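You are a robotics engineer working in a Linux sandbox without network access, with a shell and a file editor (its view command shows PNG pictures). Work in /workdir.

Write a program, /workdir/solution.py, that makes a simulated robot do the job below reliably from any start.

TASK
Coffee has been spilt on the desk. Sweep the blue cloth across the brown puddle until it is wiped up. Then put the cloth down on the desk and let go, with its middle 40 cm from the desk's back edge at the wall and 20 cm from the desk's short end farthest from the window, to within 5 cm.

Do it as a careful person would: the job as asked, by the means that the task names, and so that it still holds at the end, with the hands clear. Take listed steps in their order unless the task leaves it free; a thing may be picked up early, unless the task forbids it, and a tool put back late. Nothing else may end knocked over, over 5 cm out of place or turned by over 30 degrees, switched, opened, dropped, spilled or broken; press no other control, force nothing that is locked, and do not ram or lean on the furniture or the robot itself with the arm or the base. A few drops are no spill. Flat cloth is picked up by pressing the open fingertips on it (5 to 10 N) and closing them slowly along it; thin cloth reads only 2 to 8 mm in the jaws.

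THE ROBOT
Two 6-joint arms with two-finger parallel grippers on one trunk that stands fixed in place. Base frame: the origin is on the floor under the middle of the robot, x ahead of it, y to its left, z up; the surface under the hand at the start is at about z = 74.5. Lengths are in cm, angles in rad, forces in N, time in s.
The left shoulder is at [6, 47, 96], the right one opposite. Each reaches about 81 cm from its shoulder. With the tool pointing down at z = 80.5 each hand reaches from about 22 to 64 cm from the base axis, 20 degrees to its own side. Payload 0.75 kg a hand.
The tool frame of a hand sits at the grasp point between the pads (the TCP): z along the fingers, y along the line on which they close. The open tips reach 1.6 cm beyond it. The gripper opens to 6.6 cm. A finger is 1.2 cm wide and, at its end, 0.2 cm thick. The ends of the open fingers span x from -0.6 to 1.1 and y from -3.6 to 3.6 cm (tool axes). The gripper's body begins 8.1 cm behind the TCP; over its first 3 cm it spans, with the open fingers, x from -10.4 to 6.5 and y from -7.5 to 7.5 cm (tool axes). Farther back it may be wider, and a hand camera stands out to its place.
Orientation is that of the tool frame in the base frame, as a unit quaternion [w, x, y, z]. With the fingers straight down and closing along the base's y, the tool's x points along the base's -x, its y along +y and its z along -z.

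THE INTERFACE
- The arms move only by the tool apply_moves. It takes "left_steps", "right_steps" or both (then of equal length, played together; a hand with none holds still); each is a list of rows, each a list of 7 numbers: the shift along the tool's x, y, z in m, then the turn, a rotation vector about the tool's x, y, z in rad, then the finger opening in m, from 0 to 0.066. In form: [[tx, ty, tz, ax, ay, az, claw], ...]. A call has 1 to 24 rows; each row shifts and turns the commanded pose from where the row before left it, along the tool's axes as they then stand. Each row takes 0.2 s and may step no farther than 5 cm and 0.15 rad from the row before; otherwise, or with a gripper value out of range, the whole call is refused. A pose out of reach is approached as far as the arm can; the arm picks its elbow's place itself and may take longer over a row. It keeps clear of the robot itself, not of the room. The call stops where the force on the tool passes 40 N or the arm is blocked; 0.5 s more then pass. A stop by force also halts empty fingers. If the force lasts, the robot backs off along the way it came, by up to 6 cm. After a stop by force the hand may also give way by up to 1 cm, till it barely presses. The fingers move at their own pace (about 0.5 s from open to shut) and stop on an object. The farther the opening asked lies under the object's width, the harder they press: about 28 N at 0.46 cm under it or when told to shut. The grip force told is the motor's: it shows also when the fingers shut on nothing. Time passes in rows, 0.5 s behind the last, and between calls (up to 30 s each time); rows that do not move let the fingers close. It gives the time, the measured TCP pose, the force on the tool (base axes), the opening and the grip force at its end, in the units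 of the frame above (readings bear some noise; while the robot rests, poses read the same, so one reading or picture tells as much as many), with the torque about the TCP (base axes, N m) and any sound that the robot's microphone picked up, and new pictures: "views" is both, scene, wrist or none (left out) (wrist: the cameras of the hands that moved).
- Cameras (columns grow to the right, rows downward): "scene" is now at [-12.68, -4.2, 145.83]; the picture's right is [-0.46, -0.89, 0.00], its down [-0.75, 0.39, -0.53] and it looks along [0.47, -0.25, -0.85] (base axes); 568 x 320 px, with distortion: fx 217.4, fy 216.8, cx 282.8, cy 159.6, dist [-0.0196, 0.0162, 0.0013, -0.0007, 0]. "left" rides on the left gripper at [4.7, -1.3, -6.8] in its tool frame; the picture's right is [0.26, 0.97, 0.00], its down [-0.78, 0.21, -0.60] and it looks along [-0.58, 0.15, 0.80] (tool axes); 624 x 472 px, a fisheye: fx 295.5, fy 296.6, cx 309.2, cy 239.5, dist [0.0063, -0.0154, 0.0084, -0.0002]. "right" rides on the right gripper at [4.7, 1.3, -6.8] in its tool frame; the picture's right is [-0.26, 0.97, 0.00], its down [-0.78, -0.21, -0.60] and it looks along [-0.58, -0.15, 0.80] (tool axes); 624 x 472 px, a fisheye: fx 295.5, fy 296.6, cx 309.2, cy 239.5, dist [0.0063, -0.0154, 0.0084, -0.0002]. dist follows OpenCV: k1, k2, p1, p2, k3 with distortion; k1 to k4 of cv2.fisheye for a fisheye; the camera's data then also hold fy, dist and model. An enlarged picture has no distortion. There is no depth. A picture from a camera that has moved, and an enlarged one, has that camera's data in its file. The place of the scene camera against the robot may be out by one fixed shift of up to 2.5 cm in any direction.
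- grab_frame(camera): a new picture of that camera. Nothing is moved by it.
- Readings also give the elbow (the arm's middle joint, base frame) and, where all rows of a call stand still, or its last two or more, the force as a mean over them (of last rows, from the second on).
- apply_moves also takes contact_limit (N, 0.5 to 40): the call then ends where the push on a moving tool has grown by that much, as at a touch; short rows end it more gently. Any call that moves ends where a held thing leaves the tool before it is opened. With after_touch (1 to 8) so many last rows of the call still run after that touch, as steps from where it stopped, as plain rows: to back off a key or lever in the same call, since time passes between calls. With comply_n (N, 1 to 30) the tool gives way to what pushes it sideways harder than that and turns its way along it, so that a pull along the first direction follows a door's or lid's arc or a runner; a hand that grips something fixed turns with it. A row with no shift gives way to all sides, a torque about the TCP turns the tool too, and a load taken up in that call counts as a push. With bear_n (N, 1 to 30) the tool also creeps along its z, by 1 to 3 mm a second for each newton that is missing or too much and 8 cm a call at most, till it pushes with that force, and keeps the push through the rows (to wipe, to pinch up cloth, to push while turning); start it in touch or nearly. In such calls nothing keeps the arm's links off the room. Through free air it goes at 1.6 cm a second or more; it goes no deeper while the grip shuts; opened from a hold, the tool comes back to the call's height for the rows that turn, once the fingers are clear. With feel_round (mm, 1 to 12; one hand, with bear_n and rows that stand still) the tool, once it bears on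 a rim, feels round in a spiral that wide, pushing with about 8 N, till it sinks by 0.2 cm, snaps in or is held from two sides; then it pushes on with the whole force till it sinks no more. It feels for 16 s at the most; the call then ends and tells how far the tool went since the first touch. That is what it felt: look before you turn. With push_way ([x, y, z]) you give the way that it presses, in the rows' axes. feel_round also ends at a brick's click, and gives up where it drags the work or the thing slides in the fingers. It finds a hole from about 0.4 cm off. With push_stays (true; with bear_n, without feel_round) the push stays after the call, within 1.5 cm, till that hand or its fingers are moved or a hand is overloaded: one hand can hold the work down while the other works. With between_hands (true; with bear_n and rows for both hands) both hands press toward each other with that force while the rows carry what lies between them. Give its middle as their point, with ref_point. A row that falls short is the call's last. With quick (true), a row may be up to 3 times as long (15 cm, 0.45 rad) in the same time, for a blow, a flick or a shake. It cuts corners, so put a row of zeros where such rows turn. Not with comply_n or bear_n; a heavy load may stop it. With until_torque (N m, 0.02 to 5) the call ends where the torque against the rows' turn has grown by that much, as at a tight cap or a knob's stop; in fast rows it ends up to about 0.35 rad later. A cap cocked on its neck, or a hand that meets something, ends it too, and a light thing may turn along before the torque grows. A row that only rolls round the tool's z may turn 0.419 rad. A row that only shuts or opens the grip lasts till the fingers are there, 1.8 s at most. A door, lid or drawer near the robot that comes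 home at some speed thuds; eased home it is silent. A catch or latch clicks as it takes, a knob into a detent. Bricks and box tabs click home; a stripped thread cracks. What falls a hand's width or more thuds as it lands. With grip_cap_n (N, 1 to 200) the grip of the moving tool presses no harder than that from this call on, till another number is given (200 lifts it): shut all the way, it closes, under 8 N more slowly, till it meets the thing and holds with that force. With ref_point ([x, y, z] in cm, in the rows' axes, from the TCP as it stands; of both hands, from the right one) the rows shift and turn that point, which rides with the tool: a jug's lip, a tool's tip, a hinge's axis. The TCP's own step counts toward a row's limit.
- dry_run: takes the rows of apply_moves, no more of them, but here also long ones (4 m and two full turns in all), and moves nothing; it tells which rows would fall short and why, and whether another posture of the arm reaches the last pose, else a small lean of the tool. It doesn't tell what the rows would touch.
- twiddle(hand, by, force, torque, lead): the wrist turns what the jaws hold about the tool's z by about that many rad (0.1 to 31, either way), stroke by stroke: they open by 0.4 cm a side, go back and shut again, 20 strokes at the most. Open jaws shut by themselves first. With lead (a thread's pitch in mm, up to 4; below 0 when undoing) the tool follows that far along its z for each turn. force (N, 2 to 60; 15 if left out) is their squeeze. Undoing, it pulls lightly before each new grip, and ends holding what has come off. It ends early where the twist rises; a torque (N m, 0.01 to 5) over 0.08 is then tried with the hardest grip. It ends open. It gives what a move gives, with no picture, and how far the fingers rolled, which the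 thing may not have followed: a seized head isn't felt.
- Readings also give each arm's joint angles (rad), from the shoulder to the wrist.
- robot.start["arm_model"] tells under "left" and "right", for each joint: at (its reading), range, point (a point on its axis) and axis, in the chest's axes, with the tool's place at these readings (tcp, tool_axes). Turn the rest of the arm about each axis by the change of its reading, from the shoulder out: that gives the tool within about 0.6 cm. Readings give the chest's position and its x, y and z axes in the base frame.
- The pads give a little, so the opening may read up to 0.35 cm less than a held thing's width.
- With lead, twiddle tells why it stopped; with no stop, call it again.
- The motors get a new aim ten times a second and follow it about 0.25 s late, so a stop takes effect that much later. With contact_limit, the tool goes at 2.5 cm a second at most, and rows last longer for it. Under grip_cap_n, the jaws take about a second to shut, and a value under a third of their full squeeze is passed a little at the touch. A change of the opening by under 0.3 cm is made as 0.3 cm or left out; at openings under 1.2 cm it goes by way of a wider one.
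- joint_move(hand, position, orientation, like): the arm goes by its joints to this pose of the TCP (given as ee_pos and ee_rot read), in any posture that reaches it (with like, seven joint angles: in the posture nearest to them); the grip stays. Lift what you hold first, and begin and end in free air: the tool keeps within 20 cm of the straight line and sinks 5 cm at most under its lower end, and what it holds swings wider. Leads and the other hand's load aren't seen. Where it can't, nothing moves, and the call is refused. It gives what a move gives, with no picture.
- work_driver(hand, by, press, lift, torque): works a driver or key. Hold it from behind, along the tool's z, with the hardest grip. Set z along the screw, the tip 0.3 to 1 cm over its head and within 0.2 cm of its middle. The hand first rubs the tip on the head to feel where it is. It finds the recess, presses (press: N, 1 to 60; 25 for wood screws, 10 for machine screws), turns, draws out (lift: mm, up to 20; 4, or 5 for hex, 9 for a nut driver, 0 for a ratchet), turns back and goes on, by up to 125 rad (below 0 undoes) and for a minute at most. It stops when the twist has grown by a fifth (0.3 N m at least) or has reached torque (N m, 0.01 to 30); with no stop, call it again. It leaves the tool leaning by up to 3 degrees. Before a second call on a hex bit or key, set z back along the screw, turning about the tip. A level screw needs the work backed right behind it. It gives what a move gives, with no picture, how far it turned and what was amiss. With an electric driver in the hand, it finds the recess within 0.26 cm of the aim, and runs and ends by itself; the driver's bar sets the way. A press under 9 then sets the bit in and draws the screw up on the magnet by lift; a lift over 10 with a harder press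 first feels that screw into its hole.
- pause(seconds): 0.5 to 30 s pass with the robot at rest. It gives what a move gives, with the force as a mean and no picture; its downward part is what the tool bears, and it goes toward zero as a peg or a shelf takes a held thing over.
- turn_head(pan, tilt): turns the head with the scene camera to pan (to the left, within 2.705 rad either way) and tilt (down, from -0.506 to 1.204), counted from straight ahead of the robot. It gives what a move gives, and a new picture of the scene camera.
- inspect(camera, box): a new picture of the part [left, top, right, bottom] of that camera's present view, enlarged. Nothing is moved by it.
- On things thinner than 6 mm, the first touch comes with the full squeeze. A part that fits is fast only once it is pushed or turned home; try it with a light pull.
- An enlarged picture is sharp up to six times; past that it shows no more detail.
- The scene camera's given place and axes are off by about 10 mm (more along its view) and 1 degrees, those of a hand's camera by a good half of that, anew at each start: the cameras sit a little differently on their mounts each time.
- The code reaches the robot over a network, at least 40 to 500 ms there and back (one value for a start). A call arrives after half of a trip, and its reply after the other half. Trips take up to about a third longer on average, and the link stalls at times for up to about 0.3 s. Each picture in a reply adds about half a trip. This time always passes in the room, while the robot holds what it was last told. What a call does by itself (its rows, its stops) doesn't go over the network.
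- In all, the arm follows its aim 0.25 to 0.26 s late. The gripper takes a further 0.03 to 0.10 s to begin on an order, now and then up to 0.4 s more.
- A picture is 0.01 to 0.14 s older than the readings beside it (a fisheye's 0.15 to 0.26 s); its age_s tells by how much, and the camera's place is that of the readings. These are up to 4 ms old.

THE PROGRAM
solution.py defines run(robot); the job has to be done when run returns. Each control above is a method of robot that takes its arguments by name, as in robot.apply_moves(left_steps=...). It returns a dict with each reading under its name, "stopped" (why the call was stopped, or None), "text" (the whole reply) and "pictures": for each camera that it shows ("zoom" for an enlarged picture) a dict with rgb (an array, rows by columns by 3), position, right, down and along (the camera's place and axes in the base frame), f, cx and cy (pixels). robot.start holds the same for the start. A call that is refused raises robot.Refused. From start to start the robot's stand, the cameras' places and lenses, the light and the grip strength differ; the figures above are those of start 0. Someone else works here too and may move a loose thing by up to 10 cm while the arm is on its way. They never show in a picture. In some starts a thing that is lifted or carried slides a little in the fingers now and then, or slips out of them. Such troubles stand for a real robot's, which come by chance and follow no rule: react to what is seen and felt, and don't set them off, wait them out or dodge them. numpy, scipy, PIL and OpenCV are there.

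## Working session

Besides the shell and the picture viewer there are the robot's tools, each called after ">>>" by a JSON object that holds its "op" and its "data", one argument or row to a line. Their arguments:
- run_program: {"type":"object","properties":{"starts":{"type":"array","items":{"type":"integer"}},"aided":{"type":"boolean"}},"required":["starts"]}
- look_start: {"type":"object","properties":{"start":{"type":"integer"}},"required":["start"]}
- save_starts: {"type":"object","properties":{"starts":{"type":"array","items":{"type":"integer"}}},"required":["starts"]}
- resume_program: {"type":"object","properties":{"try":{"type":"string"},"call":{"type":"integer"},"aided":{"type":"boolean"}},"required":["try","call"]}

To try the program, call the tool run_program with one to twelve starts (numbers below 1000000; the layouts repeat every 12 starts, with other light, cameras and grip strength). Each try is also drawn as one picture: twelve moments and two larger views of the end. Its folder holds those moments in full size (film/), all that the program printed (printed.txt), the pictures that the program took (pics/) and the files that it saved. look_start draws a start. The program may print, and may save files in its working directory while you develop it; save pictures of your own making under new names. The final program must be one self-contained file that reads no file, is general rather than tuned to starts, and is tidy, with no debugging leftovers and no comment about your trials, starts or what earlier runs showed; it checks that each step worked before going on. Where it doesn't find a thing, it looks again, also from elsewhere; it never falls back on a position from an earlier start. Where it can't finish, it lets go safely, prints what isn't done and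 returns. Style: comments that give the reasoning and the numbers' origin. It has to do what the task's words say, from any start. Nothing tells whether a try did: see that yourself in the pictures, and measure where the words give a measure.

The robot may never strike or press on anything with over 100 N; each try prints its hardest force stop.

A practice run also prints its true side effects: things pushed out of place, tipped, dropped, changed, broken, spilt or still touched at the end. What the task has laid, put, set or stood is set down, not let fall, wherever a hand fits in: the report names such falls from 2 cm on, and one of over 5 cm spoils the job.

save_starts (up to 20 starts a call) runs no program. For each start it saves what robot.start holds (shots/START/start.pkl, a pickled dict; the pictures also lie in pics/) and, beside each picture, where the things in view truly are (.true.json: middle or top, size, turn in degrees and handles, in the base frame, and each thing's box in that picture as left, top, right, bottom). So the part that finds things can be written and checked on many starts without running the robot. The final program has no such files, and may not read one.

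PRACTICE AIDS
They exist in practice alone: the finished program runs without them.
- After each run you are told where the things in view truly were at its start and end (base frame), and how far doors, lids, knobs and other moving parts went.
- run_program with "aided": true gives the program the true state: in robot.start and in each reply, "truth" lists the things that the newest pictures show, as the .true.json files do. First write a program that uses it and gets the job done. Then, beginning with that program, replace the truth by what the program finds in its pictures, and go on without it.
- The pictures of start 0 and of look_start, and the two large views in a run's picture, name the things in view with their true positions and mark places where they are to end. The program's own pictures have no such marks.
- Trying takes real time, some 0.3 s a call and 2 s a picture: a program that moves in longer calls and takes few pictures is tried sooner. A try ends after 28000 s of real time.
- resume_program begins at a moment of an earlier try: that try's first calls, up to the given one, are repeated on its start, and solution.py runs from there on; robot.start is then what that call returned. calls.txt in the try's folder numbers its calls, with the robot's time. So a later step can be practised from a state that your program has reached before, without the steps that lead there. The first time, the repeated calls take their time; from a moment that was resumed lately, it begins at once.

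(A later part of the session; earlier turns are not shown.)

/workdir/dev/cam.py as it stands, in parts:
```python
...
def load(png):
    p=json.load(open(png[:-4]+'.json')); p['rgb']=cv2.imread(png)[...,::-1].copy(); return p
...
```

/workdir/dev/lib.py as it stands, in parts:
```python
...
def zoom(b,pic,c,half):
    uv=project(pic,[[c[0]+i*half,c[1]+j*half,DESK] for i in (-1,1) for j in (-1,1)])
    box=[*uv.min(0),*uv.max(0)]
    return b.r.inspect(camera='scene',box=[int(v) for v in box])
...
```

View /workdir/dev/top.png

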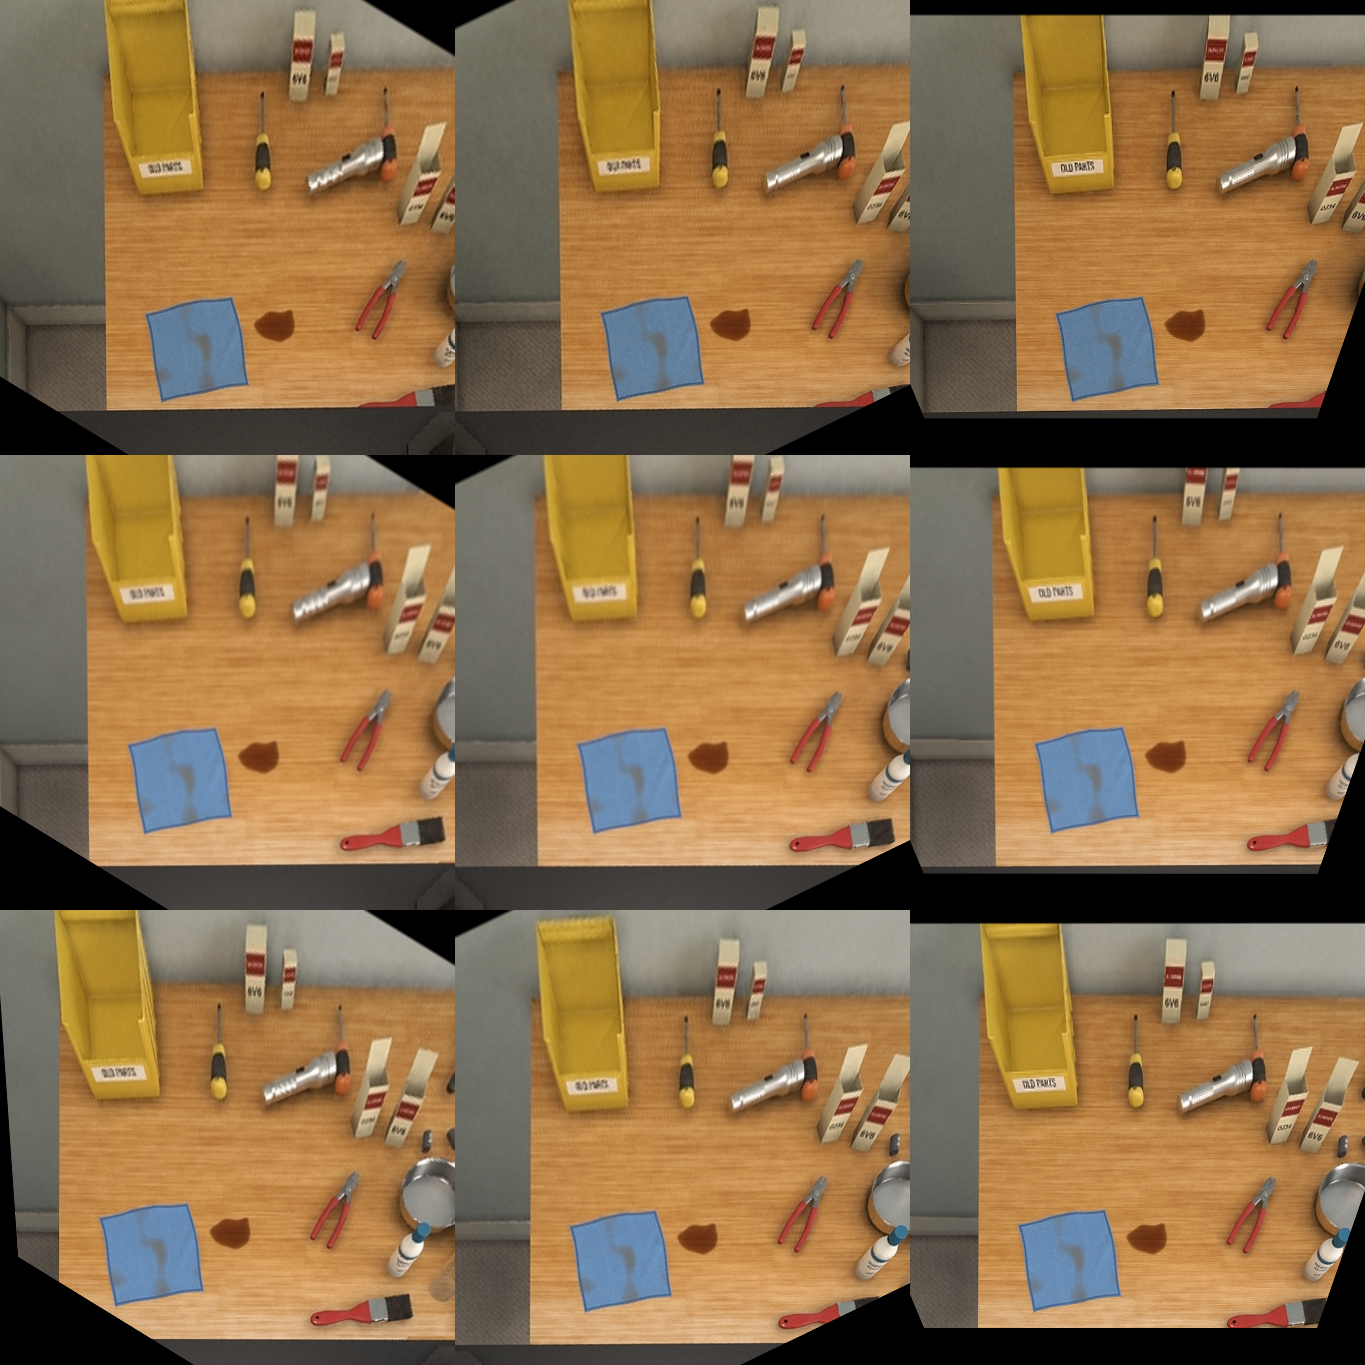

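```bash
cd /workdir/dev; cat > see.py <<'E'
import cv2
import numpy as np
from scipy import ndimage
from scipy.optimize import least_squares
from scipy.spatial.transform import Rotation

DESK_Z = 74.5
def axes_of(pic):
    return np.stack([pic["right"], pic["down"], pic["along"]], 1).astype(float)

def project(pic, points):
    x, y, z = np.moveaxis((np.asarray(points, float) - pic["position"]) @ axes_of(pic), -1, 0)
    k = pic.get("dist")
    if pic.get("model") == "fisheye":
        r = np.hypot(x, y) + 1e-9
        angle = np.arctan2(r, z)
        bent = angle * (1 + sum(k[i] * angle ** (2 * i + 2) for i in range(4)))
        u, v, seen = x / r * bent, y / r * bent, angle < 1.05
    else:
        seen = z > 1.0
        u, v = x / np.maximum(z, 1.0), y / np.maximum(z, 1.0)
        if k is not None:
            r2 = u * u + v * v
            gain = 1 + k[0] * r2 + k[1] * r2 ** 2 + k[4] * r2 ** 3
            u, v = (u * gain + 2 * k[2] * u * v + k[3] * (r2 + 2 * u * u),
                    v * gain + k[2] * (r2 + 2 * v * v) + 2 * k[3] * u * v)
    col, row = pic["cx"] + pic["f"] * u, pic["cy"] + pic.get("fy", pic["f"]) * v
    rows, cols = pic["rgb"].shape[:2]
    return np.stack([col, row], -1), seen & (col >= 0) & (col <= cols - 1) & (row >= 0) & (row <= rows - 1)

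class Plan:
    def __init__(self, pic, low, high, cell, z=DESK_Z):
        self.cell = cell
        self.xy = np.stack(np.meshgrid(np.arange(high[0], low[0], -cell), np.arange(high[1], low[1], -cell), indexing="ij"), -1)
        pixel, self.seen = project(pic, np.dstack([self.xy, np.full(self.xy.shape[:2], z)]))
        self.rgb = cv2.remap(np.ascontiguousarray(pic["rgb"]), pixel.astype(np.float32), None, cv2.INTER_LINEAR)
        self.rgb[~self.seen] = 0
        self.log = np.log(cv2.GaussianBlur(self.rgb.astype(np.float32), (0, 0), 0.8) + 4)
        self.warm = self.log[..., 0] - self.log[..., 2]
        self.red = self.log[..., 0] - self.log[..., 1]
E
python3 -c "
from see import *
from cam import load,save
import glob
out=[]
for s in range(12):
    fs=sorted(glob.glob(f'../runs/006_start{s}/pics/*zoom.png'))
    P=Plan(load(fs[2]),(10,-55),(115,55),.25)
    o=np.array([[0,0],[5,10],[5,5]][s%3])
    def at(x,y,r=2):
        m=np.linalg.norm(P.xy-(o+[x,y]),axis=-1)<r
        return '%3d %5.2f %5.2f |'%(np.median(P.rgb[m][:,1]),np.median(P.red[m]),np.median(P.warm[m]))
    print(s,'wood',at(56,5,6),at(28,-15,3),at(88,-3),'pud',at(40,-11,1.5),'cloth',at(35,10,3),'bin',at(85,13),'wall',at(70,33),at(102,-5))
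"
```

```text
0 wood 128  0.36  1.01 | 143  0.31  0.83 | 108  0.39  1.09 | pud  45  0.75  1.59 | cloth 125 -0.26 -0.45 | bin 129  0.28  1.53 | wall  98  0.02  0.15 | 116  0.09  0.29 |
1 wood 139  0.39  1.05 | 158  0.35  0.89 | 120  0.42  1.12 | pud  64  0.67  1.55 | cloth 140 -0.23 -0.41 | bin 141  0.31  1.57 | wall 111  0.06  0.19 | 149  0.10  0.26 |
2 wood 142  0.33  0.93 | 161  0.29  0.74 | 122  0.37  1.00 | pud  50  0.73  1.50 | cloth 141 -0.27 -0.51 | bin 142  0.25  1.43 | wall 110  0.01  0.09 | 116  0.08  0.21 |
3 wood 138  0.35  0.98 | 154  0.30  0.78 | 117  0.39  1.08 | pud  61  0.65  1.53 | cloth 136 -0.26 -0.47 | bin 138  0.27  1.49 | wall 106  0.01  0.12 | 124  0.07  0.23 |
4 wood 138  0.33  0.93 | 154  0.31  0.84 |  99  0.30  0.74 | pud 135  0.36  0.98 | cloth 139 -0.29 -0.54 | bin 126  0.26  1.42 | wall 110 -0.01  0.08 | 157  0.02  0.11 |
5 wood 144  0.36  0.95 | 167  0.31  0.74 | 124  0.40  1.04 | pud  61  0.68  1.50 | cloth 145 -0.24 -0.49 | bin 145  0.28  1.45 | wall 114  0.03  0.11 | 148  0.08  0.18 |
6 wood 136  0.33  0.90 | 151  0.28  0.70 | 116  0.36  0.98 | pud  56  0.64  1.47 | cloth 133 -0.29 -0.54 | bin 135  0.25  1.40 | wall 104 -0.01  0.05 | 107  0.06  0.18 |
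7 wood 136  0.32  0.91 | 157  0.26  0.70 | 118  0.36  1.00 | pud  75  0.50  1.31 | cloth 136 -0.30 -0.54 | bin 136  0.24  1.42 | wall 106 -0.03  0.06 | 126  0.03  0.16 |
8 wood 147  0.33  0.87 | 169  0.28  0.68 | 126  0.36  0.96 | pud  52  0.72  1.39 | cloth 148 -0.28 -0.55 | bin 148  0.25  1.37 | wall 116  0.00  0.04 | 135  0.06  0.15 |
9 wood 128  0.36  0.97 | 145  0.31  0.80 | 111  0.39  1.03 | pud  45  0.75  1.55 | cloth 126 -0.25 -0.48 | bin 129  0.28  1.48 | wall  99  0.02  0.12 | 102  0.09  0.25 |
10 wood 119  0.32  0.90 | 136  0.28  0.72 |  99  0.37  1.00 | pud  41  0.72  1.44 | cloth 119 -0.30 -0.56 | bin 121  0.24  1.43 | wall  93 -0.01  0.04 | 111  0.06  0.17 |
11 wood 127  0.34  0.94 | 149  0.29  0.79 | 102  0.37  0.99 | pud 105  0.41  1.06 | cloth 125 -0.28 -0.53 | bin 125  0.27  1.49 | wall 102 -0.00  0.08 | 136  0.04  0.15 |
```

```bash
cd /workdir/dev; cat >> see.py <<'E'

def remount(pic, turn):
    axes = axes_of(pic) @ Rotation.from_rotvec(turn).as_matrix()
    return dict(pic, right=axes[:, 0], down=axes[:, 1], along=axes[:, 2])

def mount_error(one, other, verbose=False):
    a, b = (Plan(p, (15, -45), (110, 45), 0.25) for p in (one, other))
    def texture(plan):
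        grey = plan.log.mean(-1)
        return np.clip(128 + 400 * (grey - cv2.GaussianBlur(grey, (0, 0), 8)), 0, 255).astype(np.uint8)
    usable = ndimage.binary_erosion(a.seen & b.seen, iterations=20) & ndimage.binary_dilation(a.warm > 0.55, iterations=4)
    first = cv2.goodFeaturesToTrack(texture(a), 400, 0.003, 10, mask=usable.astype(np.uint8), blockSize=9)
    second, ok, _ = cv2.calcOpticalFlowPyrLK(texture(a), texture(b), first, None, winSize=(25, 25), maxLevel=3)
    back, ok2, _ = cv2.calcOpticalFlowPyrLK(texture(b), texture(a), second, None, winSize=(25, 25), maxLevel=3)
    keep = (ok & ok2).ravel().astype(bool) & (np.linalg.norm(back - first, axis=-1).ravel() < 0.5)
    rays = []
    for pic, plan, cells in ((one, a, first), (other, b, second)):
        xy = plan.xy[0, 0] - plan.cell * cells[keep, 0, ::-1]
        rays.append((np.c_[xy, np.full(len(xy), DESK_Z)] - pic["position"]) @ axes_of(pic))
    def ground(pic, ray, turn):
        way = ray @ axes_of(remount(pic, turn)).T
        return pic["position"][:2] + way[:, :2] * ((DESK_Z - pic["position"][2]) / way[:, 2:])
    def misfit(v):
        gap = ground(one, rays[0], v[:3]) - ground(other, rays[1], v[:3]) - v[3:]
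        return np.r_[(gap / [0.08, 0.15]).ravel(), v[:3] / 0.015]
    v = least_squares(misfit, np.zeros(5), loss="soft_l1").x
    fit = least_squares(misfit, v, loss="cauchy")
    if verbose: print('   n', keep.sum(), 'turn', np.degrees(fit.x[:3]).round(2), 't', fit.x[3:].round(2), 'med', np.median(np.abs(fit.fun[:-3].reshape(-1,2)),0).round(2))
    return fit.x[:3]

def fit_edge(points, across):
    along = 1 - across
    t, h = points[:, along], points[:, across]
    best = np.zeros(len(t), bool)
    for slope in np.linspace(-0.3, 0.3, 61):
        d = h - slope * t
        near = np.abs(d[:, None] - d[None, :]) < 0.4
        top = near[near.sum(1).argmax()]
        if top.sum() > best.sum(): best = top
    slope, offset = np.polyfit(t[best], h[best], 1)
    n = np.zeros(2); n[across], n[along] = 1, -slope
    return n / np.hypot(1, slope), offset / np.hypot(1, slope), best.sum()

def edges(P):
    wood = (P.warm > 0.55) & (P.warm < 4.2 * P.red) & (P.warm > 1.6 * P.red) & P.seen
    wood = ndimage.binary_opening(wood, iterations=2)
    lab, n = ndimage.label(wood)
    desk = lab == 1 + np.argmax(np.bincount(lab.ravel())[1:])
    cols = np.flatnonzero(desk.any(0)); rows = np.flatnonzero(desk.any(1))
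    r = desk.argmax(0)[cols]; c = desk.argmax(1)[rows]
    back = fit_edge(P.xy[r, cols][P.seen[np.maximum(r-4,0), cols] & (r>4)], 0)
    end = fit_edge(P.xy[rows, c][P.seen[rows, np.maximum(c-4,0)] & (c>4)], 1)
    return back, end, desk
E
cat > t1.py <<'E'
from see import *
from cam import load,save
import glob,sys
np.set_printoptions(precision=2,suppress=True)
E0=[];E1=[]
for s in range(12):
    fs=sorted(glob.glob(f'../runs/006_start{s}/pics/*zoom.png'))
    pics=[load(f) for f in fs]
    for p in pics: p['position']=np.array(p['position'])
    o=np.array([[0,0],[5,10],[5,5]][s%3])
    turn=mount_error(pics[0],pics[1],True)
    line=f'{s}'
    for E,t in ((E0,np.zeros(3)),(E1,turn)):
        P=Plan(remount(pics[2],t),(10,-55),(115,55),.25)
        back,end,desk=edges(P)
        lab,n=ndimage.label(ndimage.binary_fill_holes(P.warm<-0.1)); m=lab==1+np.argmax(np.bincount(lab.ravel())[1:])
        c=P.xy[m].mean(0)
        g=np.linalg.solve([back[0],end[0]],[back[1]-40,end[1]-20])
        e=g-c-[20.7,0.2]; E.append(e)
        line+=f' | cloth err {c-o-[35.3,4.8]} size {np.sqrt(m.sum())*.25:.2f} goal err {g-o-[56,5]} rel {e} skew {np.degrees(back[0]@end[0]):.2f} n {back[2]},{end[2]}'
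    print(line)
print(np.mean(E0,0),np.std(E0,0),np.mean(E1,0),np.std(E1,0))
E
python3 t1.py
```

```text
   n 321 turn [-0.11 -0.73 -0.43] t [0.13 0.31] med [0.23 0.62]
0 | cloth err [0.31 1.78] size 19.59 goal err [0.49 1.91] rel [0.18 0.14] skew 0.32 n 225,296 | cloth err [0.03 2.75] size 19.57 goal err [0.01 3.18] rel [-0.02  0.43] skew -0.01 n 231,296
   n 347 turn [ 0.19 -0.49 -0.05] t [-0.15  0.04] med [0.22 0.63]
1 | cloth err [-2.18 -0.41] size 19.48 goal err [-2.47 -0.5 ] rel [-0.29 -0.09] skew 0.49 n 251,307 | cloth err [-1.88  0.38] size 19.57 goal err [-1.65  0.58] rel [0.23 0.19] skew -0.15 n 253,312
   n 331 turn [-0.67 -0.14 -0.09] t [ 0.19 -0.4 ] med [0.23 0.51]
2 | cloth err [0.61 1.25] size 19.92 goal err [2.25 1.52] rel [1.64 0.27] skew -0.30 n 235,319 | cloth err [-0.7   1.36] size 19.67 goal err [-0.67  1.43] rel [0.03 0.07] skew -0.06 n 235,311
   n 303 turn [ 0.12 -0.52 -0.93] t [-0.1   0.36] med [0.15 0.41]
3 | cloth err [ 1.75 -0.83] size 19.95 goal err [ 2.66 -0.72] rel [0.91 0.1 ] skew -0.46 n 208,299 | cloth err [ 1.88 -0.25] size 19.97 goal err [3.03 0.28] rel [1.15 0.53] skew -0.08 n 213,300
   n 292 turn [ 1.42  0.14 -0.85] t [-0.29  1.3 ] med [0.32 0.62]
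4 | cloth err [-5.03  0.14] size 19.43 goal err [-7.65 -0.19] rel [-2.61 -0.33] skew -0.38 n 248,278 | cloth err [-2.69 -0.1 ] size 19.84 goal err [-2.32  0.2 ] rel [0.37 0.31] skew -0.21 n 251,295
   n 261 turn [ 0.08 -1.83  0.1 ] t [-0.51 -0.11] med [0.36 0.4 ]
5 | cloth err [ 0.91 -1.65] size 19.40 goal err [ 0.22 -2.39] rel [-0.69 -0.74] skew 2.03 n 225,306 | cloth err [1.04 1.3 ] size 19.53 goal err [0.77 1.23] rel [-0.27 -0.07] skew -0.22 n 241,311
   n 316 turn [ 0.19 -0.   -0.14] t [-0.87  1.48] med [0.22 0.49]
6 | cloth err [1.78 0.77] size 20.19 goal err [2.88 1.51] rel [1.1  0.74] skew -0.16 n 217,299 | cloth err [2.12 0.75] size 20.25 goal err [3.61 1.6 ] rel [1.5  0.85] skew -0.04 n 220,301
   n 348 turn [ 0.42 -0.96  0.17] t [-0.44  0.81] med [0.32 0.52]
7 | cloth err [ 1.3  -1.64] size 19.85 goal err [ 1.27 -1.55] rel [-0.04  0.09] skew 1.27 n 238,292 | cloth err [2.14 0.04] size 20.10 goal err [3.32 0.64] rel [1.18 0.6 ] skew -0.27 n 249,307
   n 314 turn [ 0.27  0.36 -0.22] t [ 0.44 -0.13] med [0.24 0.45]
8 | cloth err [0.75 2.14] size 19.92 goal err [0.93 1.94] rel [ 0.19 -0.2 ] skew -0.72 n 233,283 | cloth err [1.21 1.55] size 19.98 goal err [1.88 1.36] rel [ 0.67 -0.19] skew -0.04 n 231,285
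   n 308 turn [-0.81 -0.23 -0.46] t [-0.3  -0.13] med [0.15 0.48]
9 | cloth err [0.53 1.95] size 20.08 goal err [2.85 2.52] rel [2.32 0.57] skew -0.45 n 221,308 | cloth err [-0.97  2.12] size 19.83 goal err [-0.43  2.54] rel [0.53 0.42] skew 0.03 n 228,300
   n 341 turn [ 0.71 -1.21 -1.46] t [-0.17  0.36] med [0.29 0.96]
10 | cloth err [0.02 2.5 ] size 19.82 goal err [-0.65  2.48] rel [-0.67 -0.02] skew 0.14 n 256,254 | cloth err [0.77 4.28] size 20.08 goal err [1.74 5.24] rel [0.97 0.96] skew -0.15 n 274,263
   n 314 turn [ 1.18 -2.62 -3.71] t [-0.18 -0.27] med [0.26 0.55]
11 | cloth err [-2.81  2.24] size 19.47 goal err [-4.99  1.95] rel [-2.19 -0.29] skew -0.42 n 242,297 | cloth err [-1.76  5.59] size 19.83 goal err [-1.54  7.3 ] rel [0.22 1.71] skew -0.15 n 275,306
[-0.01  0.02] [1.38 0.38] [0.55 0.48] [0.53 0.5 ]
```

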